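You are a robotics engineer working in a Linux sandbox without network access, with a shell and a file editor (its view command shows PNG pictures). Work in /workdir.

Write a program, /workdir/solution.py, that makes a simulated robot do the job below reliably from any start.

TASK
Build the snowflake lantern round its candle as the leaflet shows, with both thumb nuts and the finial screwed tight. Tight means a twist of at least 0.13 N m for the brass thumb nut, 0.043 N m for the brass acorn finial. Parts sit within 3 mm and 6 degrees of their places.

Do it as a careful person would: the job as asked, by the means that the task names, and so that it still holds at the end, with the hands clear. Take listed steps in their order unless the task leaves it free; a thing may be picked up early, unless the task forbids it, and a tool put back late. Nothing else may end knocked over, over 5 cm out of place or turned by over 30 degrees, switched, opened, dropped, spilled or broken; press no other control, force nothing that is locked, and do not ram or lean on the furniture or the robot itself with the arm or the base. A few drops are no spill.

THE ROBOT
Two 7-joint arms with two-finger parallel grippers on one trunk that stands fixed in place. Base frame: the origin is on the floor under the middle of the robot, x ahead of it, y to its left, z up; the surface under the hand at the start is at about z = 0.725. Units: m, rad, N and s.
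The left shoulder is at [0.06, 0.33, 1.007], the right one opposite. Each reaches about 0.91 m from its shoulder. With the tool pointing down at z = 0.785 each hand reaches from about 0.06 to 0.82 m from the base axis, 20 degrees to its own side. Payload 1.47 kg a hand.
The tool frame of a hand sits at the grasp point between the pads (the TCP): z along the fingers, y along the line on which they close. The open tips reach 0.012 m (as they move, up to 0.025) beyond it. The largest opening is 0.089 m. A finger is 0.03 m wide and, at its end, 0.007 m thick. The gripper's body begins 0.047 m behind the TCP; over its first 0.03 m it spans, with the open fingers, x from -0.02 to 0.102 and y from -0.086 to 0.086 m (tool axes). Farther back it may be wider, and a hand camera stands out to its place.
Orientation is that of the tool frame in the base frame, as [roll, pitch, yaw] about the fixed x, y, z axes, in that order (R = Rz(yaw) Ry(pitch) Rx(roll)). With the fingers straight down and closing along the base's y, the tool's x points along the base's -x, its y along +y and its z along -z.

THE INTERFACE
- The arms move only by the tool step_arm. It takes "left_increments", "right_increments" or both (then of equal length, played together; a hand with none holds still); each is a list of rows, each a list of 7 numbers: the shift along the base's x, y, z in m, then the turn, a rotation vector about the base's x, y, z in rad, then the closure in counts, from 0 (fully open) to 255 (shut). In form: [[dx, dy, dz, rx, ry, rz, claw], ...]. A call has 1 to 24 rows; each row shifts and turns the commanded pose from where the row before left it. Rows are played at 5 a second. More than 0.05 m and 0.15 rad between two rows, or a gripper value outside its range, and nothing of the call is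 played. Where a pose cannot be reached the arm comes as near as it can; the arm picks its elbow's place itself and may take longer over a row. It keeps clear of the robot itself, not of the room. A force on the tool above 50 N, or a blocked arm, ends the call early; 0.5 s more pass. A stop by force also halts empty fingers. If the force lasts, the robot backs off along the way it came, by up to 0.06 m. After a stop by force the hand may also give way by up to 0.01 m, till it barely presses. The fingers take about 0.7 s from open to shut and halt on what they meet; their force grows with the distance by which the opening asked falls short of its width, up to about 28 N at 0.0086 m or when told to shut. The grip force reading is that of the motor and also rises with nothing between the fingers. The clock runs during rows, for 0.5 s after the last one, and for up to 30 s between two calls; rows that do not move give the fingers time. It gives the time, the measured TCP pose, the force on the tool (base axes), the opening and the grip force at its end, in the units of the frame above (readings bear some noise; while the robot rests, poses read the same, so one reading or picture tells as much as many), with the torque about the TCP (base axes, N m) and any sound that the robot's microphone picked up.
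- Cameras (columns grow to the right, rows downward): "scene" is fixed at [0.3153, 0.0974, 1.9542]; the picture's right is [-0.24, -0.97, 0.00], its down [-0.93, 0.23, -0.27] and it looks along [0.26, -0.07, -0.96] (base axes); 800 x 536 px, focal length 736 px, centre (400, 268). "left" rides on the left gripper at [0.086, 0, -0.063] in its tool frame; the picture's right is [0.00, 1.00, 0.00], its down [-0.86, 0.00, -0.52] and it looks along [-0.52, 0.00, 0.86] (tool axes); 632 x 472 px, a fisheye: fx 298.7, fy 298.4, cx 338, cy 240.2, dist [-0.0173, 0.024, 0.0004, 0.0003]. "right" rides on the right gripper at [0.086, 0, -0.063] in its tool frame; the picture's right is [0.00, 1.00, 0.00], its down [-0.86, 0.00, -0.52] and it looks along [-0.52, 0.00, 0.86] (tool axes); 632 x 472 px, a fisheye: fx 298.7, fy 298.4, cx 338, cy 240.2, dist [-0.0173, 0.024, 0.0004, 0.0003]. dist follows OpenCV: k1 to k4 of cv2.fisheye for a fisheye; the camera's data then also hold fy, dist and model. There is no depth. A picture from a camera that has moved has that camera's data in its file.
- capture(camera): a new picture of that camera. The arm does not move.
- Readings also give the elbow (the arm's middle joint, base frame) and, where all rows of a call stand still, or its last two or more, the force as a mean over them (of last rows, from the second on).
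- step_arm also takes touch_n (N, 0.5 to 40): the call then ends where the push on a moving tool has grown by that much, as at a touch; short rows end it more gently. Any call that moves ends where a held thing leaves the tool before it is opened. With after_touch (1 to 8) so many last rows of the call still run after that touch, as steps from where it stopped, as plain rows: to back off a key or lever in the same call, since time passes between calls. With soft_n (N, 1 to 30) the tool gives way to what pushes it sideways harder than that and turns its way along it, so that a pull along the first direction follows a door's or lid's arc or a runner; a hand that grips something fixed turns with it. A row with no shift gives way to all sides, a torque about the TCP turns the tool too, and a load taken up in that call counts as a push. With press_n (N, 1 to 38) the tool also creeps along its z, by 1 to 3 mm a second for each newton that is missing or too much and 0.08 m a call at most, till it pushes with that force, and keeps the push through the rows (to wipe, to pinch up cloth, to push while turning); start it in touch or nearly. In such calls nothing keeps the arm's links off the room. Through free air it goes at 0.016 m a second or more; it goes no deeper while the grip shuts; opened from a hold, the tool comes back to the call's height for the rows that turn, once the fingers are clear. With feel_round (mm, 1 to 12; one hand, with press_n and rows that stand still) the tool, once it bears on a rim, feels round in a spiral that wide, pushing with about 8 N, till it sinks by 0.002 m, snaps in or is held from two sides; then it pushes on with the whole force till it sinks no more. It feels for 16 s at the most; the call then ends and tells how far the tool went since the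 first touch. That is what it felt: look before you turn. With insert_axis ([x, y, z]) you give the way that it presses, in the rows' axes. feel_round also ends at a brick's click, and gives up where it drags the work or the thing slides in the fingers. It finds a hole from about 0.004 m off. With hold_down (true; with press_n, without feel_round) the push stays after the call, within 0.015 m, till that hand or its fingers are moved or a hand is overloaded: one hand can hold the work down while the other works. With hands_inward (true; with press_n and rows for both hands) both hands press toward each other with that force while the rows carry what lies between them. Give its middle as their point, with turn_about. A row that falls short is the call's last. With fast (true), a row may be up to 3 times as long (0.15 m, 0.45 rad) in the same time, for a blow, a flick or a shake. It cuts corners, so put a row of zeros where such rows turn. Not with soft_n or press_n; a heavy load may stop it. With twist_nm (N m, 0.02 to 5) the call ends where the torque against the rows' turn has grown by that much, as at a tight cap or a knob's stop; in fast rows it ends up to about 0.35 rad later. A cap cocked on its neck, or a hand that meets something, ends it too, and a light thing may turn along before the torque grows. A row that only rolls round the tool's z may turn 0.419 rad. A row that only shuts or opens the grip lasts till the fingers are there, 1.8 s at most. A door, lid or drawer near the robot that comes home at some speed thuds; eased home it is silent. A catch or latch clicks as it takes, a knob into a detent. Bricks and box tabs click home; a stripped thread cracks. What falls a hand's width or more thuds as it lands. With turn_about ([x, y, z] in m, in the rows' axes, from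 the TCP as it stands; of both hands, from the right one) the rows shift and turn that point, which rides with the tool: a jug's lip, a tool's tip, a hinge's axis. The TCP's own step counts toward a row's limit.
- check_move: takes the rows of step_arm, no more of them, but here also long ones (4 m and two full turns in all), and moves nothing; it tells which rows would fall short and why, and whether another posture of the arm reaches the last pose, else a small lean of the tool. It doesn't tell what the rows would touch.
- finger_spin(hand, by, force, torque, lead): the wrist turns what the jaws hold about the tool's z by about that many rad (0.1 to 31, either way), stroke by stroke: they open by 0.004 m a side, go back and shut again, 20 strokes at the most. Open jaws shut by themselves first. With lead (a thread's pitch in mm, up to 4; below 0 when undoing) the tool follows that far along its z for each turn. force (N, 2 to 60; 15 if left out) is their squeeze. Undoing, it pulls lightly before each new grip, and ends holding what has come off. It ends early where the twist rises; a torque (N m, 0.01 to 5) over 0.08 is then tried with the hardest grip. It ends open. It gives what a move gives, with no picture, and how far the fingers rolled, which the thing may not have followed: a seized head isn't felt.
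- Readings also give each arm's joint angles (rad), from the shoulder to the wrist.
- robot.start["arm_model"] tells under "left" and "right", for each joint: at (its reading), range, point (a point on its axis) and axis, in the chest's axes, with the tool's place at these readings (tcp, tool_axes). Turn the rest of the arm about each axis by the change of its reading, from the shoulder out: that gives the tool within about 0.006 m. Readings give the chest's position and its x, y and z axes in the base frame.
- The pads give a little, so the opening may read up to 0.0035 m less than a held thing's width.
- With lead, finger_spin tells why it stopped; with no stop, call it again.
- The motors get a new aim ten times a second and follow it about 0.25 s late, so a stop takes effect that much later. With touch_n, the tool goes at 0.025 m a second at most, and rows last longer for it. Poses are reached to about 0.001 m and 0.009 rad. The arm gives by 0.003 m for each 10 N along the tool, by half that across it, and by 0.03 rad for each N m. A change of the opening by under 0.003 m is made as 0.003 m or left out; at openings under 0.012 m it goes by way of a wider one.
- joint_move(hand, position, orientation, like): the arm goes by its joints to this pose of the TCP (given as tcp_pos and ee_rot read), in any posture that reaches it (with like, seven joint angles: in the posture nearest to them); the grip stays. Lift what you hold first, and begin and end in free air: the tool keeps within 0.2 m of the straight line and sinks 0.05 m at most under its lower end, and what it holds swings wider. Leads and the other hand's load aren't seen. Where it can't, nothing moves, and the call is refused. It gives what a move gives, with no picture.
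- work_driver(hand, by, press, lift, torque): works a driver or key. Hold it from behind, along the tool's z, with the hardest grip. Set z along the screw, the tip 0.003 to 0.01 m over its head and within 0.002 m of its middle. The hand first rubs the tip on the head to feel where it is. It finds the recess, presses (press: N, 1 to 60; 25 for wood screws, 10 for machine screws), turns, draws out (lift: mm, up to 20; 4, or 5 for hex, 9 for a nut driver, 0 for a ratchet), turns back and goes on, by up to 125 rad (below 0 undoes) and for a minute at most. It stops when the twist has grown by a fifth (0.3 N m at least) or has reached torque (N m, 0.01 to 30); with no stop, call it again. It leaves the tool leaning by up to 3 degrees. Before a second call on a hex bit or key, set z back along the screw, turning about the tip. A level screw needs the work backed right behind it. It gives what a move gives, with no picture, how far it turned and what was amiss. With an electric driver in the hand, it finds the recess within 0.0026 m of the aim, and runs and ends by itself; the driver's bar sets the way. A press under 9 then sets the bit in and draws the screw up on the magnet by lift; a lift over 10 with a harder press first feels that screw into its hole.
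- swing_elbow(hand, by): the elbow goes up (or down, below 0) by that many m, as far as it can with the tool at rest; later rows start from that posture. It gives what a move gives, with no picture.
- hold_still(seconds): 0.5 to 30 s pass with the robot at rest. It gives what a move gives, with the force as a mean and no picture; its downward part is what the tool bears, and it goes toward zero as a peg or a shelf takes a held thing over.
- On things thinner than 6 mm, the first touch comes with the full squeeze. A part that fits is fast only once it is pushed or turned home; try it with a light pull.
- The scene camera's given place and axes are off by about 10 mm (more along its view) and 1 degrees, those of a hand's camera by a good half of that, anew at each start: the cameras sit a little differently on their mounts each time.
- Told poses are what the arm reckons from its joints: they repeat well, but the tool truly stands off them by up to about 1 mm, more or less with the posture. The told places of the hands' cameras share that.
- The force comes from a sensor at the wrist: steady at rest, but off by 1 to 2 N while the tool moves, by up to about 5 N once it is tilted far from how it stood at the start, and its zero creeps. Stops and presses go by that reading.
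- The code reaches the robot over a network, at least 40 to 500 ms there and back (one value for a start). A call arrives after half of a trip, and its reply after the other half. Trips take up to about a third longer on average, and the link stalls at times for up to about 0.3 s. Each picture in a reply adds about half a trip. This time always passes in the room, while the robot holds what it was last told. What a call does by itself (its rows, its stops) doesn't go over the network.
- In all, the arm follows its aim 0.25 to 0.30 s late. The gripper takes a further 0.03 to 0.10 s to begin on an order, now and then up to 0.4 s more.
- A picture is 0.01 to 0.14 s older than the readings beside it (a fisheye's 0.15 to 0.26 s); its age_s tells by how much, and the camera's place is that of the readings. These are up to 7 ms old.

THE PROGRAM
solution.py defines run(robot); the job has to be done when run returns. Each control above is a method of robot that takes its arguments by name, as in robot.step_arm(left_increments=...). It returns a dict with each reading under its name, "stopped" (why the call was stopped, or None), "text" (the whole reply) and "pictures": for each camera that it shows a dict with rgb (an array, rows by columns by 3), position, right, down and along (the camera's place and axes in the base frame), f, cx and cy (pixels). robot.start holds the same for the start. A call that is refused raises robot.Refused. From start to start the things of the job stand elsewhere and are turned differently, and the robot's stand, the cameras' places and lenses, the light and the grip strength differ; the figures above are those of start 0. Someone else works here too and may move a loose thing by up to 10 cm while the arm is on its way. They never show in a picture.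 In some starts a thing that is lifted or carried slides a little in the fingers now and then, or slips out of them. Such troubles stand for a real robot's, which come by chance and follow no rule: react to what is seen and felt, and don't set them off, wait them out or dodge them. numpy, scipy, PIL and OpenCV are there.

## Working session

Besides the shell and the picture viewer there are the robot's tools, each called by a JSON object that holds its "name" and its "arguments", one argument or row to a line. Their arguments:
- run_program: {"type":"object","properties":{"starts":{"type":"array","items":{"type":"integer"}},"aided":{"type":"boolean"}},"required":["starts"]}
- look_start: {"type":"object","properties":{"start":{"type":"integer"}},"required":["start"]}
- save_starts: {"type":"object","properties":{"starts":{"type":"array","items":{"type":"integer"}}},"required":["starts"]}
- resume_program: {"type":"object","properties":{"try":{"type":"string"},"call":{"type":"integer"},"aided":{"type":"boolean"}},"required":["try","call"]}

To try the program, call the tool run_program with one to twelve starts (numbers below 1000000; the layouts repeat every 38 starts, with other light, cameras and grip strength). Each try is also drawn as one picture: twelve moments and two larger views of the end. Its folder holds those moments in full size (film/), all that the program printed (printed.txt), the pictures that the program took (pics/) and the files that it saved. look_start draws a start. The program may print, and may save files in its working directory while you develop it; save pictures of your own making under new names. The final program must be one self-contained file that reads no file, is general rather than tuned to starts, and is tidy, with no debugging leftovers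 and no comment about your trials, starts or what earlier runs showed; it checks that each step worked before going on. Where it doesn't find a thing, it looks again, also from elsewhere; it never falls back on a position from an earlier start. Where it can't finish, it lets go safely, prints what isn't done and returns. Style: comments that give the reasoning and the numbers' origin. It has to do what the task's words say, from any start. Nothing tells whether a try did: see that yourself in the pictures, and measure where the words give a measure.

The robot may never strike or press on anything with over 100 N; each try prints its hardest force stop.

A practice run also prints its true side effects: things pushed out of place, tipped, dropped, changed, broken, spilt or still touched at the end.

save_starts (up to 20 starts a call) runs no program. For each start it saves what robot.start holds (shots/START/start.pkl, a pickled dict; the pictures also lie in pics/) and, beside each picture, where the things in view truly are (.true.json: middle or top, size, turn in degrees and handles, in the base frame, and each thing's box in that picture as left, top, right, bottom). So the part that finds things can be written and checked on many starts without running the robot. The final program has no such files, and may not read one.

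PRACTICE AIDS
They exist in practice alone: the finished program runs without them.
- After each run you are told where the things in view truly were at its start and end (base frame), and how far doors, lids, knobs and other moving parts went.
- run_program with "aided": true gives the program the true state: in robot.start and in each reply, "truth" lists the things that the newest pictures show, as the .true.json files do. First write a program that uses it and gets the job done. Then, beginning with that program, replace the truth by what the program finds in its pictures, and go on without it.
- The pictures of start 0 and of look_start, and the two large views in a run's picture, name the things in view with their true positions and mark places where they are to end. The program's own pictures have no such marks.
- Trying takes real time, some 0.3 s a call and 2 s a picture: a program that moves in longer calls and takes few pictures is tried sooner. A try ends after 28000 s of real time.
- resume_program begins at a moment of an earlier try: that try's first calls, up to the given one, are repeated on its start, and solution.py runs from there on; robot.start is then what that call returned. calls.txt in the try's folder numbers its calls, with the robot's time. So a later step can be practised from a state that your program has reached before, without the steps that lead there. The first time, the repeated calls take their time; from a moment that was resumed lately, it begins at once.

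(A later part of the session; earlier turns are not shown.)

```bash
cd /workdir && ls runs | tail -30 && grep -n "" runs/055_start187/log.txt | sed -n 1,60p | cut -c1-260
```

```text
048_start164
049_start164
050_start164
051_start169
051_start170
051_start171
051_start172
051_start173
051_start174
051_start175
051_start176
051_start177
051_start178
051_start179
051_start180
052_start181
052_start182
052_start183
052_start184
052_start185
052_start186
052_start187
052_start188
052_start189
052_start190
052_start191
052_start192
053_start181
054_start181
055_start187
1:   0.0 c424  true_up right
2: 739.0 c429    look 0 right <0.6051 0.1678 0.9134 y-108.2 t22.9>
3: 739.0 c429   = see 0.0002 holder <0.6841 0.1470 0.7250 y71.7 t0.0> ttilt 0 err [-0.9, 0.0, 0.0] yaw -0.3 
4: 742.9 c430    STOP in row 13 (right hand): the force on the tool changed by as mu [0.6059, 0.1684, 0.905] [0.7, 0.9, -0.1] [-0.04, 0.03, 0.02] {}
5: 742.9 c430   = lower True (0.0500)<0.6059 0.1684 0.9050 y-108.2 t23.0>[ 0.7  0.9 -0.1] foot 0.7844 
6: 751.1 c435  draw_back
7: 751.1 c435  build_in pane
8: 751.1 c435   bring right
9: 751.1 c435    park left
10: 759.0 c439    look 1 right <0.5459 -0.1191 1.0352 y37.9 t22.8>
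11: 759.0 c439    = see_in_hand None grasp [42.8, 1.0, 113.7] tilt 0.3  ttilt 9 err [21.3, 15.5, 22.8] yaw -0.2 
12: 759.0 c439    = see 0.0011 frame <0.5077 -0.0809 0.7250 y37.3 t0.0> ttilt 3 err [-1.3, -1.9, -15.0] yaw -0.7 
13: 759.0 c439   = bring <-0.0000 -0.0560 0.0200 y180.0 t0.0>  
14: 759.0 c439   set_in right <0.5416 -0.1255 0.7450 y-142.7 t0.0> 0.1500 0.0010
15: 762.5 c441    = hover True <0.5457 -0.1214 1.0211 y37.4 t23.3> 
16: 766.0 c442     STOP in row 14 (right hand): the force on the tool changed by as mu [0.5459, -0.1216, 1.011] [0.8, 0.4, -0.1] [-0.01, 0.08, -0.01] {}
17: 766.0 c442    = lower True (0.0340)<0.5459 -0.1216 1.0110 y37.4 t23.3>[ 0.8  0.4 -0.1] foot 0.8896 
18: 767.6 c444    look 2 right <0.5457 -0.1217 1.0211 y37.4 t23.3>
19: 767.6 c444    = see_in_hand None grasp [42.8, 1.0, 113.7] tilt 0.4  ttilt 16 err [27.8, 17.4, 17.7] yaw 0.3 
20: 769.2 c445    = hover True <0.5447 -0.1229 1.0213 y37.5 t22.9> 
21: 772.7 c446     STOP in row 14 (right hand): the force on the tool changed by as mu [0.5449, -0.1226, 1.0114] [0.5, 0.3, -0.3] [-0.03, 0.05, -0.01] {}
22: 772.7 c446    = lower True (0.0340)<0.5449 -0.1226 1.0114 y37.5 t22.9>[ 0.5  0.3 -0.3] foot 0.8900 
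23: 774.3 c448    look 3 right <0.5449 -0.1227 1.0210 y37.5 t22.9>
24: 774.3 c448    = see_in_hand None grasp [42.8, 1.0, 113.7] tilt 0.2  ttilt 15 err [27.1, 17.9, 18.6] yaw 0.3 
25: 776.0 c449    = hover True <0.5462 -0.1219 1.0216 y37.5 t22.9> 
26: 779.4 c450     STOP in row 13 (right hand): the force on the tool changed by as mu [0.5462, -0.1214, 1.0111] [0.5, 0.3, -0.6] [-0.03, 0.07, -0.01] {}
27: 779.4 c450    = lower True (0.0340)<0.5462 -0.1214 1.0111 y37.5 t23.0>[ 0.5  0.3 -0.6] foot 0.8897 
28: 781.0 c452    look 4 right <0.5460 -0.1214 1.0214 y37.5 t22.9>
29: 781.0 c452    = see_in_hand None grasp [42.8, 1.0, 113.7] tilt 0.2  ttilt 15 err [27.2, 17.3, 19.0] yaw 0.3 
30: 787.7 c457    = hover True <0.5444 -0.1222 1.0217 y37.5 t23.5> 
31: 791.1 c458     STOP in row 13 (right hand): the force on the tool changed by as mu [0.5447, -0.122, 1.0117] [0.6, 0.5, -0.4] [-0.03, 0.06, 0.0] {}
32: 791.1 c458    = lower True (0.0340)<0.5447 -0.1220 1.0117 y37.5 t23.5>[ 0.6  0.5 -0.4] foot 0.8903 
33: 792.5 c460    look 5 right <0.5446 -0.1225 1.0211 y37.5 t23.6>
34: 792.5 c460    = see_in_hand None grasp [42.8, 1.0, 113.7] tilt 0.5  ttilt 16 err [27.3, 17.7, 18.7] yaw 0.3 
35: 800.3 c466    = hover True <0.5471 -0.1218 1.0215 y37.5 t22.8> 
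36: 803.8 c467     STOP in row 13 (right hand): the force on the tool changed by as mu [0.5468, -0.1214, 1.0114] [0.8, 0.6, -0.8] [-0.03, 0.05, 0.0] {}
37: 803.8 c467    = lower True (0.0340)<0.5468 -0.1214 1.0114 y37.5 t22.7>[ 0.8  0.6 -0.8] foot 0.8900 
38: 805.4 c469    look 6 right <0.5470 -0.1216 1.0215 y37.5 t22.8>
39: 805.4 c469    = see_in_hand None grasp [42.8, 1.0, 113.7] tilt 0.3  ttilt 14 err [27.3, 17.1, 20.1] yaw 0.3 
40: 813.3 c475    = hover True <0.5442 -0.1237 1.0213 y37.5 t23.4> 
41: 816.3 c476     STOP in row 11 (right hand): the force on the tool changed by as mu [0.5439, -0.1229, 1.0136] [0.8, 0.8, -0.4] [-0.04, 0.05, 0.01] {}
42: 816.3 c476    = lower True (0.0340)<0.5439 -0.1229 1.0136 y37.5 t23.4>[ 0.8  0.8 -0.4] foot 0.8922 
43: 817.7 c478    look 7 right <0.5439 -0.1232 1.0210 y37.5 t23.4>
44: 817.7 c478    = see_in_hand None grasp [42.8, 1.0, 113.7] tilt 0.3  ttilt 12 err [24.7, 15.2, 21.6] yaw 0.3 
45: 825.8 c484    = hover True <0.5472 -0.1193 1.0214 y37.4 t23.0> 
46: 829.0 c485     STOP in row 12 (right hand): the force on the tool changed by as mu [0.5476, -0.119, 1.013] [0.7, 0.7, -0.6] [-0.03, 0.0, 0.01] {}
47: 829.0 c485    = lower True (0.0340)<0.5476 -0.1190 1.0130 y37.4 t22.9>[ 0.7  0.7 -0.6] foot 0.8916 
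48: 830.4 c487    look 8 right <0.5472 -0.1195 1.0212 y37.4 t23.0>
49: 830.4 c487    = see_in_hand None grasp [42.8, 1.0, 113.7] tilt 0.3  ttilt 11 err [23.6, 14.8, 22.8] yaw 0.4 
50: 838.5 c493    = hover True <0.5425 -0.1241 1.0212 y37.5 t23.3> 
51: 841.4 c494     STOP in row 11 (right hand): the force on the tool changed by as mu [0.543, -0.1236, 1.0144] [0.5, 0.7, -0.4] [-0.05, 0.02, 0.01] {}
52: 841.4 c494    = lower True (0.0340)<0.5430 -0.1236 1.0144 y37.5 t23.3>[ 0.5  0.7 -0.4] foot 0.8930 
53: 842.8 c496    look 9 right <0.5431 -0.1238 1.0218 y37.5 t23.3>
54: 842.8 c496    = see_in_hand None grasp [42.8, 1.0, 113.7] tilt 0.3  ttilt 11 err [23.9, 14.6, 23.4] yaw 0.2 
55: 850.9 c502    = hover True <0.5495 -0.1200 1.0215 y37.5 t23.3> 
56: 854.0 c503     STOP in row 11 (right hand): the force on the tool changed by as mu [0.5496, -0.1196, 1.0133] [0.7, 0.7, -0.4] [-0.04, 0.05, 0.0] {}
57: 854.0 c503    = lower True (0.0340)<0.5496 -0.1196 1.0133 y37.5 t23.2>[ 0.7  0.7 -0.4] foot 0.8919 
58: 855.4 c505    look 10 right <0.5497 -0.1200 1.0211 y37.5 t23.3>
59: 855.4 c505    = see_in_hand None grasp [42.8, 1.0, 113.7] tilt 0.3  ttilt 10 err [23.5, 13.5, 22.7] yaw -0.7 
60: 863.6 c511    = hover True <0.5423 -0.1249 1.0208 y37.5 t23.2> 
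```

```bash
cd /workdir && cat src/50_arm.py && cat dev/trace.py
```

```text
# ---------------------------------------------------------------- one arm

class Setback(Exception):
    """Something did not go as planned; the step may be tried again."""


class Failure(Exception):
    """Something went wrong that another try won't mend."""


def claw_for(opening):
    """The closure that gives an opening, from readings of the empty gripper."""
    return float(np.interp(opening / MM, [0, 8.1, 18.7, 25.5, 32.8, 36.9, 54.1, 88.9],
                           [255, 230, 200, 180, 160, 150, 100, 0]))


class Arm:
    def __init__(self, robot, side):
        self.robot, self.side = robot, side
        self.kin = Kinematics(robot.start['arm_model'][side], np.array(robot.start['chest position']))
        self.mount, self.balance = MOUNT, np.ones(3)
        self.held, self.grasp = None, None   # the thing in the fingers and its pose in the tool's frame
        self.barred = []   # poses to which it has found no way; plans keep off them
        self.read(robot.start)
        self.claw = claw_for(self.opening)

    def read(self, reply):
        position, angles, self.joints, self.force, self.torque = (
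            np.array(reply[f'{self.side}_{key}'])
            for key in ('tcp_pos', 'ee_rot', 'joint angles', 'ft_force', 'wrist_torque'))
        self.at = pose(position, Rotation.from_euler('xyz', angles).as_matrix())
        self.opening, self.stopped = reply[f'{self.side}_opening'], reply['stopped']
        if self.held:
            self.held.put(self.at @ self.grasp)

    def rows(self, poses):
        return [[*map(float, b[:3, 3] - a[:3, 3]), *map(float, rotvec(b[:3, :3] @ a[:3, :3].T)), self.claw]
                for a, b in zip([self.at] + poses, poses)]

    def step(self, rows, **options):
        reply = self.robot.step_arm(**{self.side + '_increments': rows}, **options)
        self.read(reply)
        # The pads give by up to 3.5 mm; a pane is thinner than that, but reads its own width.
        if self.held and self.opening < max(self.held.kind.width - 8 * MM, 1.5 * MM):
            thing, self.held = self.held, None
            thing.lost = thing.fell = True
            raise Setback(f'the {thing.name} slipped out of the fingers')
        return reply

    def rest(self, rows=3, **options):
        return self.step([[0.] * 6 + [self.claw]] * rows, **options)

    def weigh(self):
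        """What the hand bears, in N over the sensor's zero. At rest this repeats to 0.3 N."""
        return -self.rest().get(self.side + '_mean force', self.force)[2]

    def play(self, poses, **options):
        """Go through the poses. True if the arm got there, False if a stop that was asked for ended it."""
        rows, ends = self.rows(poses + poses[-1:]), poses + poses[-1:]   # the last row lets the arm settle
        for first in range(0, len(rows), 24):
            self.step(rows[first:first + 24], **options)
            if self.stopped and options:
                return False
            miss = inv(self.at) @ ends[min(first + 24, len(rows)) - 1]
            if self.stopped or np.linalg.norm(miss[:3, 3]) > 8 * MM or np.linalg.norm(rotvec(miss)) > .06:
                self.barred.append(poses[-1])
                trouble = f'the {self.side} arm did not get to the end of its path: {self.stopped or "it fell short"}'
                if not self.stopped:   # it may be pushing on something; after a stop it backs off by itself
                    self.step(self.rows([self.at @ pose(-np.clip(1.5 * miss[:3, 3], -0.025, 0.025))]))
                raise Setback(trouble)
        return True

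    def move(self, T, step=MAX_SHIFT, **options):
        path = between(self.at, T, shift=step)
        if all(self.kin.follow(q, path[::-4][::-1]) is None for q in (self.joints, self.unwound())):
            raise Setback(f'a move is out of the reach of the {self.side} arm')
        return self.play(path, **options)

    def shift(self, d, step=MAX_SHIFT, **options):
        return self.move(shifted(self.at, d), step, **options)

    def lower(self, depth, step=1 * MM, force=3):
        """Go down till something is touched; True if it was. Less than 3 N is lost in the sensor's noise."""
        return not self.shift(-depth * UP, step, touch_n=force)

    def settle(self, T, point=(0, 0, 0)):
        """Go to T and take out what the arm misses it by, judged at a point of the tool's frame."""
        self.move(T, 10 * MM)
        for _ in range(4):
            error = apply(T, point) - apply(self.at, point)
            if np.linalg.norm(error[:2]) < .35 * MM:
                return
            self.shift(error * [1, 1, 0])

    def unwound(self):
        """The joints, or where the shoulder's first and third have wound themselves up against each other (as they
        do when the upper arm passes the vertical) those of the plain posture."""
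        q = self.kin.posture(self.at) if abs(self.joints[2]) > 1.2 else None
        if q is None:
            return self.joints
        return np.r_[q[:6], np.clip(self.joints[6] + wrap(q[6] - self.joints[6]), -2.95, 2.95)]

    def jump(self, T, joints):
        self.read(self.robot.joint_move(hand=self.side, position=T[:3, 3].tolist(), like=joints.tolist(),
                                        orientation=Rotation.from_matrix(T[:3, :3]).as_euler('xyz').tolist()))

    def raise_elbow(self, tolerance=0.05):
        """From move to move the elbow wanders to one side; the plans count on it standing up."""
        posture = self.kin.posture(self.at)
        if posture is not None:
            sunk = self.kin.forward(posture)[1][3] - self.kin.forward(self.joints)[1][3]
            if np.linalg.norm(sunk) > tolerance:
                self.read(self.robot.swing_elbow(hand=self.side, by=max(0.02, 2 * float(sunk[2]))))

    def open(self, opening):
        claw, self.held = claw_for(min(opening, 0.089)), None
        if abs(claw - self.claw) > 1:
            self.claw = claw
            self.rest(2)

    def close(self):
        self.claw = 255.
        self.rest(1)
        self.rest(2)

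    @property
    def load(self):
        """Points all over the held thing, in the tool's frame."""
        return apply(self.grasp, self.held.kind.skin) if self.held else np.zeros((0, 3))

    def hold(self, thing, T):
        self.held, self.grasp = thing, inv(self.at) @ T
        thing.put(T)

    def spin(self, **options):
        """Screw on what lies between the fingers. Gives how far they rolled, and whether the twist was reached."""
        reply = self.robot.finger_spin(hand=self.side, **options)
        self.read(reply)
        self.claw = claw_for(self.opening)
        return reply['fingers rolled'], 'torque asked' in str(reply['stopped'])

    def wind_back(self):
        """Roll the open fingers back till the last joint has a whole stroke (2.9 rad) before it, and raise the elbow.
        Near that joint's end the arm makes the strokes with its shoulder, and wanders off the stud."""
        self.raise_elbow(0.03)
        angle = -1.5 - self.joints[6] * np.sign(self.kin.roll)
        steps = int(abs(angle) / MAX_TURN) + 1
        self.play([self.at @ upright(0, 0, 0, angle * (k + 1) / steps) for k in range(steps)])

    def look(self):
        return View(self.robot.capture(camera=self.side)['pictures'][self.side], self)

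    def reaches(self, poses):
        """The robot's own verdict on a path, which knows how the arms and the trunk keep apart."""
        every = int(np.ceil(len(poses) / 24))
        verdict = self.robot.check_move(**{self.side + '_increments': self.rows(poses[::-every][::-1])})
        return not any('fall short' in key for key in verdict)


# ======== DEV TRACE
import pickle, traceback, time, builtins
LOG=open('log.txt','w',buffering=1); NOW=[0.,0]; DEPTH=[0]; TRUTH=[None]; NLOOK=[0]
def log(*a): builtins.print(f'{NOW[0]:6.1f} c{NOW[1]:<4d}'+' '*DEPTH[0],*a,file=LOG)
def print(*a): log('PRINT',*a)
def fmt(x):
    if isinstance(x,Thing): return x.name
    if isinstance(x,Arm): return x.side
    if isinstance(x,np.ndarray):
        if x.shape==(4,4): return '<%.4f %.4f %.4f y%.1f t%.1f>'%(*x[:3,3],np.degrees(yaw_of(x)),np.degrees(tilt_of(x)))
        return str(np.round(x,4)) if x.size<8 else 'arr'
    if isinstance(x,(float,np.floating)): return '%.4f'%x
    if isinstance(x,(tuple,list)): return '('+','.join(map(fmt,x))+')' if len(x)<7 else f'[{len(x)}]'
    if isinstance(x,(View,Kind)): return '_'
    return str(x)[:60]
def traced(cls,name,after=None,before=True):
    f=getattr(cls,name)
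    def g(self,*a,**k):
        if before: log(name,*map(fmt,a),*[f'{x}={fmt(v)}' for x,v in k.items()])
        DEPTH[0]+=1; t=time.process_time()
        try: r=f(self,*a,**k)
        finally: DEPTH[0]-=1
        t=time.process_time()-t
        if after: log('=',name,fmt(r),after(self,*a,**k),'cpu %.0f'%t if t>3 else '')
        return r
    setattr(cls,name,g)
def true_of(thing):
    if not TRUTH[0]: return ''
    key={'other nut':'nut','frame':'lantern','holder':'holder'}.get(thing.name,thing.name)
    best=None
    for t in TRUTH[0]:
        p=t.get('centre')
        if p is None: continue
        d=np.linalg.norm((np.array(p)-thing.middle)[:2])
        if thing.name.split()[-1] in t['name'] and (best is None or d<best[0]): best=(d,t,p)
    if best is None: return 'notruth'
    d,t,p=best
    return ' ttilt %s '%t.get('tilt')+'err '+str(np.round((thing.middle-p)*1e3,1).tolist())+' yaw %.1f'%(np.degrees(wrap(yaw_of(thing.T)-np.radians(t.get('yaw',0)),np.pi/2)))
def _look(self):
    r=self.robot.capture(camera=self.side); pic=r['pictures'][self.side]; TRUTH[0]=r.get('truth')
    s=dict(tag=str(NOW[1]),h=self.side,pic={k:(cv2.imencode('.png',v)[1] if k=='rgb' else v) for k,v in pic.items()},at=self.at.copy(),op=self.opening,joints=self.joints.copy(),truth=r.get('truth'),mount=self.mount.copy(),balance=self.balance.copy(),
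           things=[(t.name,t.T.copy(),t.base and t.base.name,t.lost,t is self.held) for t in JOB[0].things])
    with open('shots.pkl','ab') as f: pickle.dump(s,f)
    log('look',NLOOK[0],self.side,fmt(self.at)); NLOOK[0]+=1
    return View(pic,self)
Arm.look=_look
JOB=[None]
class Spy:
    def __init__(s,r): s.r=r; s.start=r.start; s.Refused=r.Refused
    def __getattr__(s,n):
        f=getattr(s.r,n)
        def g(**k):
            NOW[1]+=1
            r=f(**k)
            if 'time_s' in r: NOW[0]=r['time_s']
            if n=='finger_spin': log('SPIN',k,{x:v for x,v in r.items() if not x.startswith(('left','right','chest','text','pic','truth'))},r[k['hand']+'_tcp_pos'],r[k['hand']+'_wrist_torque'],r[k['hand']+'_joint angles'])
            elif n=='check_move':
                if any('fall short' in x for x in r): log('CHECK',r['text'][:300].replace('\n',' | '))
            elif n=='step_arm' and (r['stopped'] or 'feel_round' in k or 'sound' in str(r.keys())):
                h='left' if 'left_increments' in k else 'right'
                log('STOP',str(r['stopped'])[8:70],r[h+'_tcp_pos'],r[h+'_ft_force'],r[h+'_wrist_torque'],{x:v for x,v in r.items() if not x.startswith(('left','right','chest','text','pic','truth','stopped','time'))})
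            elif n=='joint_move': log('JUMP',k['like'],'->',r[k['hand']+'_joint angles'],r['stopped'],r[k['hand']+'_tcp_pos'],k['position'])
            elif n not in('step_arm','capture'): log(n,k)
            return r
        return g
traced(Arm,'wind_back',lambda a:str(a.joints.round(2).tolist()),False)
for n in 'survey inspect learn_cameras drag_frame build_in put_down let_go true_up set_in set_on_stud screw park draw_back put_back wind_up'.split():
    if hasattr(Job,n): traced(Job,n)
traced(Job,'take',lambda s,arm,t,g:'op %.4f'%arm.opening)
traced(Job,'feel_top',lambda *a:'')
traced(Job,'bring',lambda s,arm:'')
traced(Job,'hover',lambda s,arm,*a:fmt(arm.at),False)
traced(Job,'see',lambda s,arm,t,*a:t.name+' '+fmt(t.T)+true_of(t),False)
traced(Job,'enter',lambda s,t,*a:t.name+' '+fmt(t.T)+true_of(t),False)
traced(Job,'see_in_hand',lambda s,arm,v:'grasp '+str(np.round(arm.grasp[:3,3]*1e3,1).tolist())+' tilt %.1f '%np.degrees(tilt_of(arm.held.T))+true_of(arm.held),False)
traced(Arm,'lower',lambda a,*x,**k:fmt(x)+fmt(a.at)+str(a.force)+(' foot %.4f'%a.held.T[2,3] if a.held else ''),False)
traced(Arm,'weigh',lambda a:'',False)
_run=run
_init=Job.__init__
def init(self,robot): JOB[0]=self; _init(self,robot)
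Job.__init__=init
def run(robot):
    try: _run(Spy(robot)); log('END')
    except Exception: log(traceback.format_exc()); builtins.print('CRASH',traceback.format_exc()[-300:])
```

```bash
cd /workdir && cat src/20_parts.py && ls runs/055_start187 runs/055_start187/film && cat dev/res.txt && cat dev/s_hold.py
```

```text
# ---------------------------------------------------------------- the hand's shape

def finger_reach(opening):
    """How far the tips stand beyond the TCP: they swing on 54 mm links (found by touching the table)."""
    return np.sqrt(0.05415 ** 2 - (opening / 2 - 0.00937) ** 2) - 0.02845


def both_fingers(opening, *solids):
    """Solids given from the inner edge of a finger's tip, placed on both fingers."""
    return [(s + [0, opening / 2, finger_reach(opening)]) * [1, side, 1] for side in (1, -1) for s in solids]


@lru_cache
def finger_tips(opening):
    """Pad, plate and rib of the fingers, as the hand's camera sees them."""
    return Shape(both_fingers(opening, box(-14.4, 13.4, 0, 1.2, -37, -2.53), box(-16, 16.1, 1.2, 7.02, -38, -3.55),
                              box(-8.1, 8.2, 7.02, 13.93, -38, -12.68)), spacing=1.5 * MM)


@lru_cache
def hand_cover(opening):
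    """What the fingers and their links hide from the camera, with a margin."""
    return Shape(both_fingers(opening, box(-17, 17, -1, 9, -30, 0), box(-17, 17, -1, 15, -62, -20),
                              box(-22, 22, 2, 45, -85, -45)), spacing=1.)


def skin(solids, spacing=14 * MM):
    """Points all over the boxes that bound some solids."""
    points = []
    for solid in solids:
        low, high = solid.min((0, 1)), solid.max((0, 1))
        axes = [np.linspace(a, b, 1 + int(np.ceil((b - a) / spacing))) for a, b in zip(low, high)]
        grid = np.stack(np.meshgrid(*axes), -1).reshape(-1, 3)
        points.append(grid[((grid == low) | (grid == high)).any(1)])
    return np.concatenate(points)


@lru_cache
def hand_skin(opening):
    """The whole hand, measured in pictures of the other hand: fingers, links, body, camera, stalk, cable box."""
    wide = 53 + 33 * opening / 0.089
    return skin(both_fingers(opening, box(-15.5, 15.5, 0, 7.3, -12, 0), box(-15.5, 15.5, 0, 14.5, -38, -12),
                             box(-16, 16, 0, 30, -58, -38))
                + [box(-16, 16, -wide, wide, -80, -36 - 20 * opening / 0.089), box(-25, 35, -53, 53, -120, -47),
                   box(-40, 40, -50, 50, -200, -120), box(75, 110, -16, 16, -100, -63),
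                   box(35, 80, -6, 6, -125, -90), box(-57, -25, -20, 20, -120, -80)])


# ---------------------------------------------------------------- the parts
# All sizes were measured in the hands' pictures and by touch. A part's origin is the middle of its foot.

TABLE = 0.725


def ring(radius, z, n=8):
    return np.array([radius * heading(a) + z * UP for a in np.arange(n) * 2 * np.pi / n]) * MM


class Kind:
    """turns: how often the outline repeats round z (0: it is round). core: points that lie in it however it is
    turned. halo: points that lie beside it. hold: the width between the fingers, the height at which they take it
    and how far their tips go past that. extra: solids that are in the way, but not of its colour."""

    def __init__(self, colour, solids, turns, core, halo, hold=(0, 0, 0), spacing=3, extra=()):
        self.colour, self.shape, self.turns = colour, Shape(solids, spacing * MM), turns
        self.core, self.halo = np.vstack(core), np.vstack(halo)
        self.width, self.held_at, self.depth = np.array(hold) * MM
        self.blocks = np.array([(s.min((0, 1)), s.max((0, 1))) for s in [*solids, *extra]])
        self.skin, self.height = skin([*solids, *extra]), self.shape.points[:, 2].max()
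        self.radius = np.linalg.norm(self.shape.points[:, :2], axis=1).max()


BASE_TOP, SEAT_FLOOR, POST_TOP, STUD_TOP = 20 * MM, 13 * MM, 146 * MM, 170 * MM
POST_AT = 56 * MM    # posts, studs, the rim's holes and the panes' grooves lie this far from the middle, each way
BAR_AT = 55.4 * MM   # and the middles of the rim's bars this far
SLOTS, SLOT_FLOOR = np.array([-72, -24, 24, 72]) * MM, 6 * MM   # along the holder's y
ROOF_PLUG, ROOF_STUD = 8.1 * MM, 72 * MM
THREAD = 6 * MM      # a nut or the finial drops over its stud till this much is left to be screwed

STUDS = [box(53, 59, 53, 59, 146, 170), box(-59, -53, -59, -53, 146, 170)]
FRAME = Kind('red', [box(-74, 74, -74, 74, 2.3, 20)]
             + fourfold(box(47.2, 65, 47.2, 65, 20, 146), box(58, 65.3, -47, 47, 20, 29.2)),
             4, [ring(0, 20, 1), ring(25, 20, 4), ring(60, 20)], [ring(125, 0)], (18, 125, 15), 4, STUDS)
RIM = Kind('red', fourfold(box(40, 70.8, -70.8, 70.8, .4, 12)), 4, [ring(63, 11)], [ring(20, 0, 4), ring(118, 0, 4)],
           (31, 6.5, 5))
CAGE = Kind('red', FRAME.shape.solids + [solid + POST_TOP * UP for solid in RIM.shape.solids], 4,
            [ring(63, 157)], [ring(135, 0)], spacing=4, extra=STUDS)   # the frame once the rim is on it
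HOLDER = Kind('wood', [box(-65.6, 65.6, -99.5, 99.5, 3, 28)], 2, [ring(0, 28, 1), ring(55, 28)], [ring(135, 0)])
PANE = Kind('glass', [box(-51.5, 51.5, -1.5, 1.5, 0, 124)], 2, [ring(0, 60, 1)], [ring(70, 60)], (3, 110, 14))
CANDLE = Kind('cream', lathe([(25, 3), (25, 93)], sides=32), 0, [ring(12, z, 3) for z in (15, 50, 85)],
              [ring(45, 45)], (50, 75, 11))
ROOF = Kind('green', lathe([(38.8, 0), (38.8, 8.1), (46.1, 8.1), (46.1, 11.9), (18, 38), (18, 58.4), (14.4, 61.4)],
                           sides=4), 4, [ring(32, 18), ring(10, 48, 4)], [ring(85, 5)], (36, 49, 9), 2,
            extra=[box(-3, 3, -3, 3, 61, 72)])
NUT = Kind('brass', lathe([(10.35, 0), (10.35, 14.2)]), 0, [ring(6, 7, 5)], [ring(24, 7)], (20.8, 8.7, 6), 1.5)
FINIAL = Kind('brass', lathe([(9.8, 0), (9.8, 13), (7.5, 13), (11.5, 19.1), (11, 26.5), (1, 38.3)]), 0,
              [ring(6, 11, 5)], [ring(30, 11)], (22.9, 22, 10), 1.5)


def on_leaflet(*places):
    """Points given by how far right of the sheet's middle and how far up it they are; it leans back by 26 degrees."""
    return [np.array([(-96.5 + .438 * up, -right, .9 * up) for right, up in places]) * MM]


# The leaflet is only an obstacle. It is known by its red drawings and by the blank paper between them.
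LEAFLET = Kind('red', [np.array([box(-96.5 + .487 * z, 96.5 - .2 * z, -210, 210, z, z)[0] for z in (low, low + 10)])
                       for low in range(0, 270, 10)], 1,
               on_leaflet((-148, 207), (-48, 207), (47, 207), (145, 205), (-146, 118), (-48, 118), (-95, 28),
                          (73, 50), (133, 50), (103, 19), (103, 82)),
               on_leaflet((-170, 50), (-30, 50), (35, 50), (175, 50), (145, 145), (-98, 150), (0, 150), (-98, 230),
                          (0, 230), (97, 230), (103, 50)), spacing=20)


class Thing:
    """A thing and its pose. What stands in the holder or sits in the lantern has that as its base, and goes with it."""

    def __init__(self, name, kind, T, base=None):
        self.name, self.kind = name, kind
        self.lost = base is None   # until it has been seen, its pose means nothing
        self.fell, self.failed_grips, self.rolled = False, [], 0.   # rolled: how far it has been screwed
        self.put(T, base)

    def put(self, T, base=None):
        self.base, self.local = base, T if base is None else inv(base.T) @ T

    @property
    def T(self):
        return self.local if self.base is None else self.base.T @ self.local

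    @property
    def middle(self):
        return apply(self.T, self.kind.height / 2 * UP)

    @property
    def lies(self):
        return not self.kind.turns and tilt_of(self.T) > 1

    @property
    def inverted(self):
        """A nut's ends look alike, but only one of them takes the thread. Which is up is a guess till it is tried."""
        return self.kind is NUT and self.T[2, 2] < 0 and not self.lies

    @property
    def askew(self):
        """After a fall the rim or the roof may lean on something, or lie on top of it."""
        return self.kind in (RIM, ROOF) and (self.T[2, 2] < .9995 or self.T[2, 3] > TABLE + 2 * MM)

    def distance(self, points):
        """From each point to the boxes that bound the thing."""
        local, blocks = apply(inv(self.T), points)[:, None], self.kind.blocks
        return np.linalg.norm(np.maximum(np.maximum(blocks[:, 0] - local, local - blocks[:, 1]), 0), axis=2).min(1)
runs/055_start187:
calls.txt
film
film.png
log.txt
pics
printed.txt
shots.pkl
solution.py

runs/055_start187/film:
00_0s.png
01_26s.png
02_90s.png
03_116s.png
04_166s.png
05_213s.png
06_297s.png
07_371s.png
08_512s.png
09_630s.png
10_821s.png
11_903s.png
dict(run='052_start187',call=424,until='rim',script='s_hold.py',first='J.true_up(arm)')
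S=[]; f=open(f"/workdir/runs/{cfg['run']}/shots.pkl",'rb')
while True:
    try: S.append(pickle.load(f))
    except EOFError: break
s=[s for s in S if int(s['tag'])<=cfg['call']][-1]
arm=next(a for a in J.arms if a.side==s['h'])
for t,e in zip(J.things,s['things']):
    if e[4]: arm.held=t; arm.grasp=inv(s['at'])@e[1]; arm.claw=255.; t.put(arm.at@arm.grasp); t.lost=False
if cfg.get('first'): exec(cfg['first'])
J.run()
```

```bash
cd /workdir && cat src/65_grips.py
```

```text
# ---------------------------------------------------------------- choosing grips

ORDER = (CANDLE, PANE, RIM, NUT, ROOF, FINIAL)   # as on the leaflet
HOVER = 0.045   # the hand stands this far back from a grip while it looks
# With how much tilt a thing may be let go to stand, and to lie: well short of where it would fall the other way.
RIGHTS_ITSELF = {NUT: (.5, .3), ROOF: (.65, 0), CANDLE: (.1, 0), FINIAL: (.05, 0), RIM: (0, 0)}
# Choices of lean, roll, skew and aside (see grips).
PLAIN = ([0], [0], [0], [0])
LEANED = ([-.3, .3, -.55, .55, -.8, -.92], [0], [0], [0, -5 * MM, 5 * MM])
# A pane can't be stood anywhere else; where it is far off it is tipped by the 3 degrees that its slot allows.
FOR_PANES = ([0, -.2, .2, -.4, .4], [0, -.055, .055], [0], [0])


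def by_effort(ways):
    return sorted((way for way in ways if way[0] < np.inf), key=lambda way: way[0])


def contrived(thing):
    """The choices for a thing that is far off or hemmed in. Only a round thing can be taken out of square, and a
    small one that lies even by its ends."""
    skews = [0] if thing.kind.turns else [0, -.17, .17]
    if thing.lies:
        skews = [0] if thing.kind is CANDLE else np.arange(-4, 6) * np.pi / 10
    rolls = [0] if thing.kind is RIM else [0, -.17, .17]
    return [0, -.3, .3, -.55, .55, -.75, -.92], rolls, skews, [0, -8 * MM, 8 * MM]


def skewed(thing, T):
    """Whether the fingers take a lying thing out of square; their friction may then keep it so."""
    return thing.lies and abs(T[:3, 1] @ thing.T[:3, 2]) > .2


def width_for(thing, T):
    return np.ptp(thing.kind.shape.points @ thing.T[:3, :3].T @ T[:3, 1]) if skewed(thing, T) else thing.kind.width


def opening_for(thing, T):
    """Room to spare on either side; more for the candle, and for a pane, which leans in its slot."""
    return round(width_for(thing, T) + (0.026 if thing.kind in (CANDLE, PANE) else 0.018), 3)


def way_out(thing, T):
    """The shift by which the hand comes to a grip and leaves it. A pane has to go along its own plane."""
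    return 0.038 * unit(UP - T[2, 1] * T[:3, 1]) if thing.kind is PANE else -HOVER * T[:3, 2]


def pinches(thing, arm):
    """Where the fingers can close on a thing, and along which line."""
    kind, quarters, middle = thing.kind, np.arange(4) * np.pi / 2, thing.kind.held_at * UP
    if thing.lies:
        return [(apply(thing.T, middle), sign * unit(np.cross(thing.T[:3, 2], UP))) for sign in (1, -1)]
    if not kind.turns:
        out, point = thing.middle - arm.kin.shoulder, spot_of(kind, thing.T) + middle
        return [(point, heading(np.arctan2(out[1], out[0]) + k * np.pi / 6)) for k in range(12)]
    if kind is FRAME:
        ways = [(POST_AT * 2 ** .5 * heading(a + np.pi / 4), b) for a in quarters for b in quarters]
    elif kind is RIM:
        ways = [(BAR_AT * heading(a), a + b) for a in quarters for b in (0, np.pi)]
    else:
        ways = [(0, a + np.pi / 2) for a in quarters[::4 // kind.turns]]
    return [(apply(thing.T, point + middle), thing.T[:3, :3] @ heading(a)) for point, a in ways]


def grips(thing, arm, lean, roll, skew, aside):
    """Tool poses that hold a thing, each with how far the finger tips go past the point that they hold. lean turns
    them about the line on which the fingers close, so the pads stay flat on it; above 0 it lowers the camera. roll and
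    skew turn that line out of level and out of square, which the thing follows when the pads close. aside is how far
    from the pads' middle they take it, toward the camera."""
    kind = thing.kind
    depth = min(kind.depth, 5 * MM) if thing.lies and kind is not CANDLE else kind.depth
    for held, line in pinches(thing, arm):
        yaw = np.arctan2(line[1], line[0]) - np.pi / 2 + skew
        pivot = apply(thing.T, 11 * MM * UP) if kind is PANE else held   # a pane tips about its slot
        T = (pose(pivot, rotation((roll + np.arcsin(line[2])) * heading(yaw)))
             @ tool(held - pivot, yaw, lean_toward(heading(yaw), lean)))
        reach, half = finger_reach(width_for(thing, T)), opening_for(thing, T) / 2 + 7.3 * MM
        T = T @ pose((-aside, 0, depth - reach))
        corners = [(x, y, reach) for x in (-0.016, 0.016) for y in (-half, half)]
        if kind is ROOF:   # the fingers stay over its slope, which begins at 38 mm
            T = shifted(T, max(0, 39.5 * MM - apply(inv(thing.T) @ T, corners)[:, 2].min()) * thing.T[:3, 2])
        T = shifted(T, max(0, TABLE + 1.5 * MM - apply(T, corners)[:, 2].min()) * UP)
        # The line on which a lying thing touches the pads has to be well on them; an upright one's reaches higher.
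        x, _, z = apply(inv(T), held)
        if kind is PANE or abs(x) < 13 * MM and reach - z > (2.5 * MM if thing.lies else -1.5 * MM):
            yield T, reach - z


def gripped(thing, T):
    """A thing's pose in the frame of the tool that has closed on it at T: the pads centre it and turn it square."""
    kind, grasp = thing.kind, inv(T) @ thing.T
    if skewed(thing, T):
        return grasp
    point = kind.held_at * UP
    if kind in (RIM, FRAME):   # held by the bar or post next to the finger tips
        tips = apply(inv(grasp), 0.02 * UP)
        point = point + np.round(tips / POST_AT).clip(-1, 1) * [1, 1, 0] * (BAR_AT if kind is RIM else POST_AT)
    across = grasp[1, :3]   # the closing line in the thing's own frame
    square = np.round(across) if kind.turns else unit(across * [1, 1, 0])
    held = apply(grasp, point) * [1, 0, 1]
    R = grasp[:3, :3] @ turn_onto(square, across)
    return pose(held - R @ point, R)


def resting(kind, T):
    """How a thing comes to rest that is let go at T, just over the table."""
    spot = spot_of(kind, T)
    if kind.turns:
        return upright(*spot, yaw_of(T))
    if tilt_of(T) > 1:
        return upright(*spot, np.arctan2(T[1, 2], T[0, 2])) @ lying(kind)
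    return upright(*spot) if T[2, 2] > 0 else turned_over(kind, upright(*spot))


def setting(thing, grasp, tip):
    """(awkwardness, tool pose) to set a held thing down over the origin, or None. With tip it is turned a quarter
    toward upright. The table keeps the hand from leaning far, so it may have to be let go with some tilt left."""
    kind, ways, rests = thing.kind, [], [np.eye(3)]
    if thing.inverted and tip:
        rests = [rotation(sign * np.pi / 2 * grasp[1, :3]) for sign in (1, -1)]
    elif (thing.inverted or thing.lies) and not tip:
        rests = [turn_onto(thing.T[:3, 2], resting(kind, thing.T)[:3, 2]) @ thing.T[:3, :3]]
    hand = hand_skin(round(kind.width + 0.014, 3))
    for rest in rests:
        exact = pose(R=rest) @ inv(grasp)
        for tilt in np.arange(0, RIGHTS_ITSELF[kind][int(tilt_of(rest) > 1)] + .01, .05):
            T = exact @ nudge([0, 0, 0, 0, np.sign(exact[2, 0]) * -tilt, 0])
            foot, heights = apply(T @ grasp, kind.shape.points)[:, 2].min(), apply(T, hand)[:, 2]
            floor = min(foot, heights[hand[:, 2] > 0].min() - 1.5 * MM)
            if T[2, 2] < -.4 and heights[hand[:, 2] <= 0].min() - floor > 11 * MM and foot - floor < 7 * MM:
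                middle = apply(T @ grasp, kind.height / 2 * UP)
                ways.append((tilt + (foot - floor) / (10 * MM), shifted(T, -middle * [1, 1, 0] - floor * UP)))
    return next(((effort + tilt_of(T) ** 2, T) for effort, T in by_effort(ways)), None)


def tool_poses(kind, seat, grasp):
    """The tool's poses that bring a thing, held by grasp, to a seat: one for each way round that it fits."""
    if kind.turns:
        ways, first = 2 if kind is RIM else kind.turns, 0
    else:   # the hand with the candle only passes between the posts when it is square to them
        ways, first = 4 if kind is CANDLE else 8, yaw_of(seat) - yaw_and_lean(seat @ inv(grasp))[0]
    return [seat @ upright(0, 0, 0, first + 2 * np.pi * k / ways) @ inv(grasp) for k in range(ways)]


class Planner(Room):
    """Which arm takes a thing, and how. Parts go into the lantern with the fingers straight down; what can't be
    taken so, because it lies or is far off, is first put down at a better spot."""

    frame = None
    reserve = 0.   # of the arm's length, kept back while the job is only thought through

    def built(self, kind=None):
        return [thing for thing in self.things if thing.base is self.frame and kind in (None, thing.kind)]

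    def next_part(self):
        """Of like parts the farthest that can go straight in goes first, since it has the least choice of seats."""
        for kind in ORDER:
            loose = sorted((thing for thing in self.things if thing.kind is kind and thing.base is not self.frame),
                           key=lambda thing: -thing.middle[0])
            if loose:
                found = [thing for thing in loose if thing in self.others()]
                return next((thing for thing in found if self.direct(thing)), (found or loose)[0])
        return None

    def seats(self, kind):
        """The empty places for a kind of part, in the frame's own frame."""
        rim_top = POST_TOP + RIM.height
        places = {CANDLE: [pose(SEAT_FLOOR * UP)], RIM: [pose(POST_TOP * UP)],
                  PANE: [upright(0, 0, 0, k * np.pi / 2) @ pose((0, POST_AT, BASE_TOP)) for k in range(4)],
                  NUT: [pose((k * POST_AT, k * POST_AT, rim_top)) for k in (1, -1)],
                  ROOF: [pose((rim_top - ROOF_PLUG) * UP)],
                  FINIAL: [pose(apply(roof.local, ROOF.height * UP)) for roof in self.built(ROOF)]}
        return [seat for seat in places[kind]
                if all(np.linalg.norm((thing.local - seat)[:2, 3]) > 0.02 for thing in self.built(kind))]

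    def headroom(self, kind, seat):
        """From a seat up to where the part's foot is 12 mm over the studs."""
        return 12 * MM + (ROOF_STUD - ROOF.height if kind is FINIAL else STUD_TOP + 2 * MM - seat[2, 3])

    def seatings(self, arm, thing, grasp, known=None, reach=0.):
        """(effort, tool pose, seat) for the ways in which an arm can put a thing in, the best first. reach is how much
        farther than in a plan the arm may stretch."""
        known, ways, kind = {} if known is None else known, [], thing.kind
        but = [thing, *self.built(), *[self.frame] * (kind is NUT)]   # the fingers come near these by design
        for seat in self.seats(kind):
            for T in tool_poses(kind, self.frame.T @ seat, grasp):
                key = (arm.side, *np.round(T[:3].ravel(), 3))
                if key not in known:
                    rise = self.headroom(kind, seat) * UP
                    known[key] = self.effort(arm, T, rise, kind.width, but, self.reserve - reach)
                ways.append((known[key], T, seat))
        return by_effort(ways)

    def picks(self, thing, choices, more=lambda T: 0):
        """(effort, arm, tool pose) for the ways of taking a thing, the best first. more gives a grip's further
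        effort. Grips like one that has failed rank lower, and after two failures they are left out."""
        ways = []
        for arm, (lean, roll, skew, aside) in product(self.arms, product(*choices)):
            for T, depth in grips(thing, arm, lean, roll, skew, aside):
                failures = sum(np.linalg.norm(rotvec(inv(T) @ failed)) < .5 for failed in thing.failed_grips)
                effort = np.inf if failures > 1 else more(T)
                if effort < np.inf:
                    effort += self.effort(arm, T, way_out(thing, T), opening_for(thing, T), [thing])
                ways.append((effort + failures + 100 * (thing.kind.depth - depth)
                             + abs(lean) + 4 * abs(roll) + abs(skew) + 30 * abs(aside), arm, T))
        return by_effort(ways)

    def direct(self, thing):
        """The best (arm, tool pose) to take a thing and put it straight in, or None."""
        if thing.lies or thing.inverted or thing.askew:
            return None
        known = {}
        for choices in [PLAIN, FOR_PANES] if thing.kind is PANE else [PLAIN]:
            ways = [(effort + more, arm, T) for effort, arm, T in self.picks(thing, choices)
                    for more, _, _ in self.seatings(arm, thing, gripped(thing, T), known)[:1]]
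            if ways:
                return by_effort(ways)[0][1:]
        return None

    def free_spots(self, thing, avoid=()):
        """Places on the near part of the table with room round them; first those near the thing and in the reach of
        both arms. avoid holds further points to keep off."""
        spots = np.array([(x, y, TABLE) for x in np.arange(0.3 + thing.kind.radius, 0.66, 0.02)
                          for y in np.arange(-0.5, 0.51, 0.02)])
        room = self.gap(spots, [thing], 0.3)
        if len(avoid):
            room = np.minimum(room, np.linalg.norm(spots[:, None, :2] - avoid[:, :2], axis=2).min(1))
        room -= thing.kind.height / 2 if thing.lies else thing.kind.radius
        cost = (np.linalg.norm(spots[:, :2] - [0.42, 0], axis=1) + .6 * np.linalg.norm(spots - thing.middle, axis=1)
                - 3 * np.minimum(room, 0.12))
        chosen = []
        for k in np.argsort(cost):
            if room[k] > 0.04 and all(np.linalg.norm(spots[k] - spot) > 0.07 for spot in chosen):
                chosen.append(spots[k])
        return chosen[:25]

    def puttings(self, arm, thing, T, spot):
        """The tool's pose T over the origin, brought to a spot and turned every way; the best first."""
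        poses = [upright(*spot, yaw) @ T for yaw in np.arange(12) * np.pi / 6]
        return [T for _, T in by_effort(
            (self.effort(arm, T, -HOVER * T[:3, 2], thing.kind.width + 0.014, [thing]), T) for T in poses)]

    def relay(self, thing, choices, then=None, tip=False, avoid=()):
        """(arm, grip, pose of the tool at which to let go) that bring a thing to where then() finds a roomy grip.
        To tip a thing, the hand takes it leaned one way and sets it down leaned the other way."""
        def setting_for(T):
            return setting(thing, gripped(thing, T), tip) or (np.inf, None)

        def roomy(arm, T, *_):
            return self.effort(arm, T, 2 * way_out(thing, T), opening_for(thing, T), [thing], room=0.012) < np.inf

        ways = self.picks(thing, choices, lambda T: setting_for(T)[0])
        ways = by_effort(way for arm in self.arms for way in [way for way in ways if way[1] is arm][:2])
        was, ways = thing.T, [(arm, T, gripped(thing, T), setting_for(T)[1]) for _, arm, T in ways]
        try:
            for spot in self.free_spots(thing, avoid) if ways else []:
                for arm, T, grasp, low in ways:
                    for put in self.puttings(arm, thing, low, spot)[:4]:
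                        thing.put(resting(thing.kind, put @ grasp))
                        if not then or (way := then()) and roomy(*way):
                            return arm, T, put
        finally:
            thing.put(was)
        return None

    def plan(self, thing):
        """(arm, grip, where to put the thing down or None if it goes straight to its seat), or None."""
        def direct():
            return self.direct(thing)

        def tipped():   # an inverted nut is first laid on its side
            return self.relay(thing, LEANED, tipped if thing.inverted else direct, tip=True)

        way = direct()
        if way or thing.kind is PANE:
            return way and (*way, None)
        then = tipped if thing.lies or thing.inverted else direct
        way = then is tipped and tipped()
        if not way and thing.kind is NUT and thing.lies and thing.fell:   # either end may be its top
            thing.put(turned_over(NUT, thing.T))
            way = tipped()
        for choices in (PLAIN, LEANED, contrived(thing)):
            way = way or self.relay(thing, choices, then)
        return way

    def put_aside(self, thing, swept):
        return self.relay(thing, PLAIN, avoid=swept) or self.relay(thing, LEANED, avoid=swept)

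    def rehearse(self, shift=np.zeros(3), blockers=(), swept=()):
        """Think the whole job through, with the blockers put aside and the frame shifted. True if it can be done."""
        saved, self.reserve = [(thing, thing.T, thing.base) for thing in self.things], 6 * MM
        try:
            for thing in blockers:
                way = self.put_aside(thing, swept)
                if not way:
                    return False
                thing.put(resting(thing.kind, way[2] @ gripped(thing, way[1])))
            self.frame.put(shifted(self.frame.T, shift))
            while thing := self.next_part():
                if thing.kind is PANE:
                    ways = filter(None, [self.direct(thing)])
                elif (not thing.lost and self.frame.distance(thing.middle[None]) < 0.15
                      and not (self.picks(thing, PLAIN) or self.picks(thing, LEANED))):
                    return False   # the lantern hems it in
                else:   # it can be put down and taken anew, so any plain grip will do
                    thing.put(upright(*thing.T[:2, 3], TABLE))
                    ways = [(arm, T) for arm in self.arms for T, _ in grips(thing, arm, 0, 0, 0, 0)]
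                seats = (seat for arm, T in ways for *_, seat in self.seatings(arm, thing, gripped(thing, T)))
                seat = next(seats, None)
                if seat is None:
                    return False
                thing.put(self.frame.T @ seat, self.frame)
            return True
        finally:
            self.reserve = 0.
            for thing, T, base in sorted(saved, key=lambda entry: entry[2] is not None):
                thing.put(T, base)

    def plan_drag(self):
        """A short drag of the frame to where the job can be done, as (arm, grip, shift, small parts in its way,
        points of the ground that it sweeps). Within 0.58 m of a shoulder an arm serves all four sides."""
        frame, ways = self.frame, []
        panes = np.mean([thing.middle for thing in self.things if thing.kind is PANE], axis=0)
        shoulder = min((arm.kin.shoulder for arm in self.arms), key=lambda p: np.linalg.norm(p - panes))
        foot = apply(frame.T, FRAME.skin[FRAME.skin[:, 2] < 0.01])
        for shift in [length * heading(k * np.pi / 12) for length in np.arange(0.03, 0.34, 0.02) for k in range(24)]:
            goal, length = frame.T[:3, 3] + shift, np.linalg.norm(shift)
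            if goal[0] > 0.38 and np.linalg.norm((goal - shoulder)[:2]) < 0.58:
                swept = np.concatenate([foot + t * shift for t in np.linspace(0, 1, 2 + int(length / 0.03))])
                blockers = [thing for thing in self.others(frame, *self.built())
                            if thing.distance(swept).min() < min(0.03, thing.distance(foot).min() - 2 * MM)]
                if not any(thing.kind in (HOLDER, PANE, LEAFLET) for thing in blockers):
                    room = self.gap(foot + shift, [frame, *self.built(), *blockers]).min()
                    ways.append((length + 0.1 * len(blockers) - room, shift, blockers, swept))
        picks = self.picks(frame, PLAIN)
        for _, shift, blockers, swept in by_effort(ways)[:40]:
            for _, arm, T in picks:
                if max(self.effort(arm, shifted(T, t * shift), HOVER * UP, opening_for(frame, T), [frame, *blockers])
                       for t in (1, .5)) < np.inf:
                    if self.rehearse(shift, blockers, swept):
                        return arm, T, shift, blockers, swept
                    break
        return None
```

```bash
cd /workdir && sed -n 426,442p runs/055_start187/calls.txt | cut -c1-220; ls runs/055_start187/pics | head; grep -n "c41[0-9]\|c42[0-9]" runs/052_start187/log.txt | cut -c1-220 | head -30
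```

```text
426 731.6 s check_move
427 737.2 s step_arm
428 739.0 s step_arm
429 739.3 s capture
430 742.9 s step_arm
431 745.3 s step_arm
432 746.6 s step_arm
433 747.9 s step_arm
434 749.1 s step_arm
435 751.1 s step_arm
436 751.5 s check_move
437 757.1 s step_arm
438 759.0 s step_arm
439 759.3 s capture
440 761.2 s step_arm
441 762.5 s step_arm
442 766.0 s step_arm
471_right.json
471_right.png
477_right.json
477_right.png
487_right.json
487_right.png
492_right.json
492_right.png
496_right.json
496_right.png
268: 713.2 c413    = hover True <0.5379 -0.1290 1.0214 y37.4 t22.8> 
269: 715.8 c414     STOP in row 9 (right hand): the force on the tool changed by as muc [0.5377, -0.1288, 1.0157] [0.5, 0.2, -0.4] [0.0, 0.04, -0.01] {}
270: 715.8 c414    = lower True (0.0340)<0.5377 -0.1288 1.0157 y37.4 t22.8>[ 0.5  0.2 -0.4] foot 0.8951 
271: 717.0 c416    look 54 right <0.5379 -0.1288 1.0205 y37.4 t22.8>
272: 717.0 c416    = see_in_hand None grasp [42.7, 0.0, 112.9] tilt 0.2  ttilt 7 err [8.3, 2.4, 25.9] yaw -0.6 
273: 724.3 c421    = hover True <0.5555 -0.1156 1.0210 y37.5 t23.2> 
274: 727.5 c422     STOP in row 11 (right hand): the force on the tool changed by as mu [0.5556, -0.1154, 1.013] [0.5, 0.6, -0.4] [-0.04, 0.01, 0.01] {}
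275: 727.5 c422    = lower True (0.0340)<0.5556 -0.1154 1.0130 y37.5 t23.1>[ 0.5  0.6 -0.4] foot 0.8924 
276: 728.9 c424    look 55 right <0.5559 -0.1154 1.0200 y37.5 t23.2>
277: 728.9 c424    = see_in_hand None grasp [42.7, 0.0, 112.9] tilt 0.4  ttilt 8 err [8.7, 2.9, 26.4] yaw -0.6 
278: 728.9 c424    true_up right
279: 739.1 c429      look 56 right <0.6040 0.1674 0.9137 y-108.3 t23.0>
280: 739.1 c429     = see 0.0005 holder <0.6846 0.1472 0.7250 y71.8 t0.0> ttilt 0 err [-0.4, 0.2, 0.0] yaw -0.2 
```

```bash
cd /workdir && cat dev/resume.py && grep -n "true_up" runs/050_start164/log.txt | head -3; head -3 runs/050_start164/log.txt; grep -o "dict(run=[^)]*)" runs/050_start164/solution.py | head -2
```

```text
# ======== DEV RESUME: dev/res.txt holds: run, look index, names to mark built, names to mark fallen
def restore(robot):
    cfg=eval(open('/workdir/dev/res.txt').read()); S=[]
    f=open(f"/workdir/runs/{cfg['run']}/shots.pkl",'rb')
    while True:
        try: S.append(pickle.load(f))
        except EOFError: break
    S=[s for s in S if int(s['tag'])<=cfg['call']]
    spy=Spy(robot); spy.start={**pickle.load(open('/workdir/shots/0/start.pkl','rb')),**robot.start}
    J=Job(spy); named=lambda n:next(t for t in J.things if t.name==n)
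    for t,(n,T,b,lost,held) in zip(J.things,S[-1]['things']): t.put(T); t.lost=lost
    for t,(n,T,b,lost,held) in zip(J.things,S[-1]['things']):
        if b: t.put(T,named(b))
    for n in cfg.get('built',[]):
        t=next(t for t,s in zip(J.things,S[-1]['things']) if t.name==n and (s[4] or n!='pane')); t.put(min((J.frame.T@s for s in J.seats(t.kind)),key=lambda P:np.linalg.norm((P-t.T)[:2,3])),J.frame); t.lost=False
    for n in cfg.get('fell',[]): named(n).lost=named(n).fell=True
    if J.built(RIM): J.frame.kind=CAGE
    for a in J.arms:
        s=[s for s in S if s['h']==a.side][-1]; a.mount=s['mount']; a.balance=s['balance']
    J.prepared=True; J.named=named; NOW[1]=cfg['call']
    return J,cfg
class Stop(Exception): pass
def run(robot):
    try:
        J,cfg=restore(robot)
        if cfg.get('until'):
            bi=J.build_in
            def build_in(t):
                if t.name.split()[-1]==cfg['until']: raise Stop
                bi(t)
            J.build_in=build_in
        if cfg.get('script'): exec(open('/workdir/dev/'+cfg['script']).read(),{**globals(),'J':J,'cfg':cfg})
        else: J.run()
        log('END')
    except Stop: log('END')
    except Exception: log(traceback.format_exc()); builtins.print('CRASH',traceback.format_exc()[-300:])
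1:   0.0 c246  true_up left
   0.0 c246  true_up left
 436.0 c250    look 0 left <0.6991 0.1335 0.9131 y-90.0 t11.3>
 436.0 c250   = see 0.0009 holder <0.6375 0.1307 0.7250 y89.7 t0.0> ttilt 0 err [0.5, -0.3, 0.0] yaw -0.3 
```

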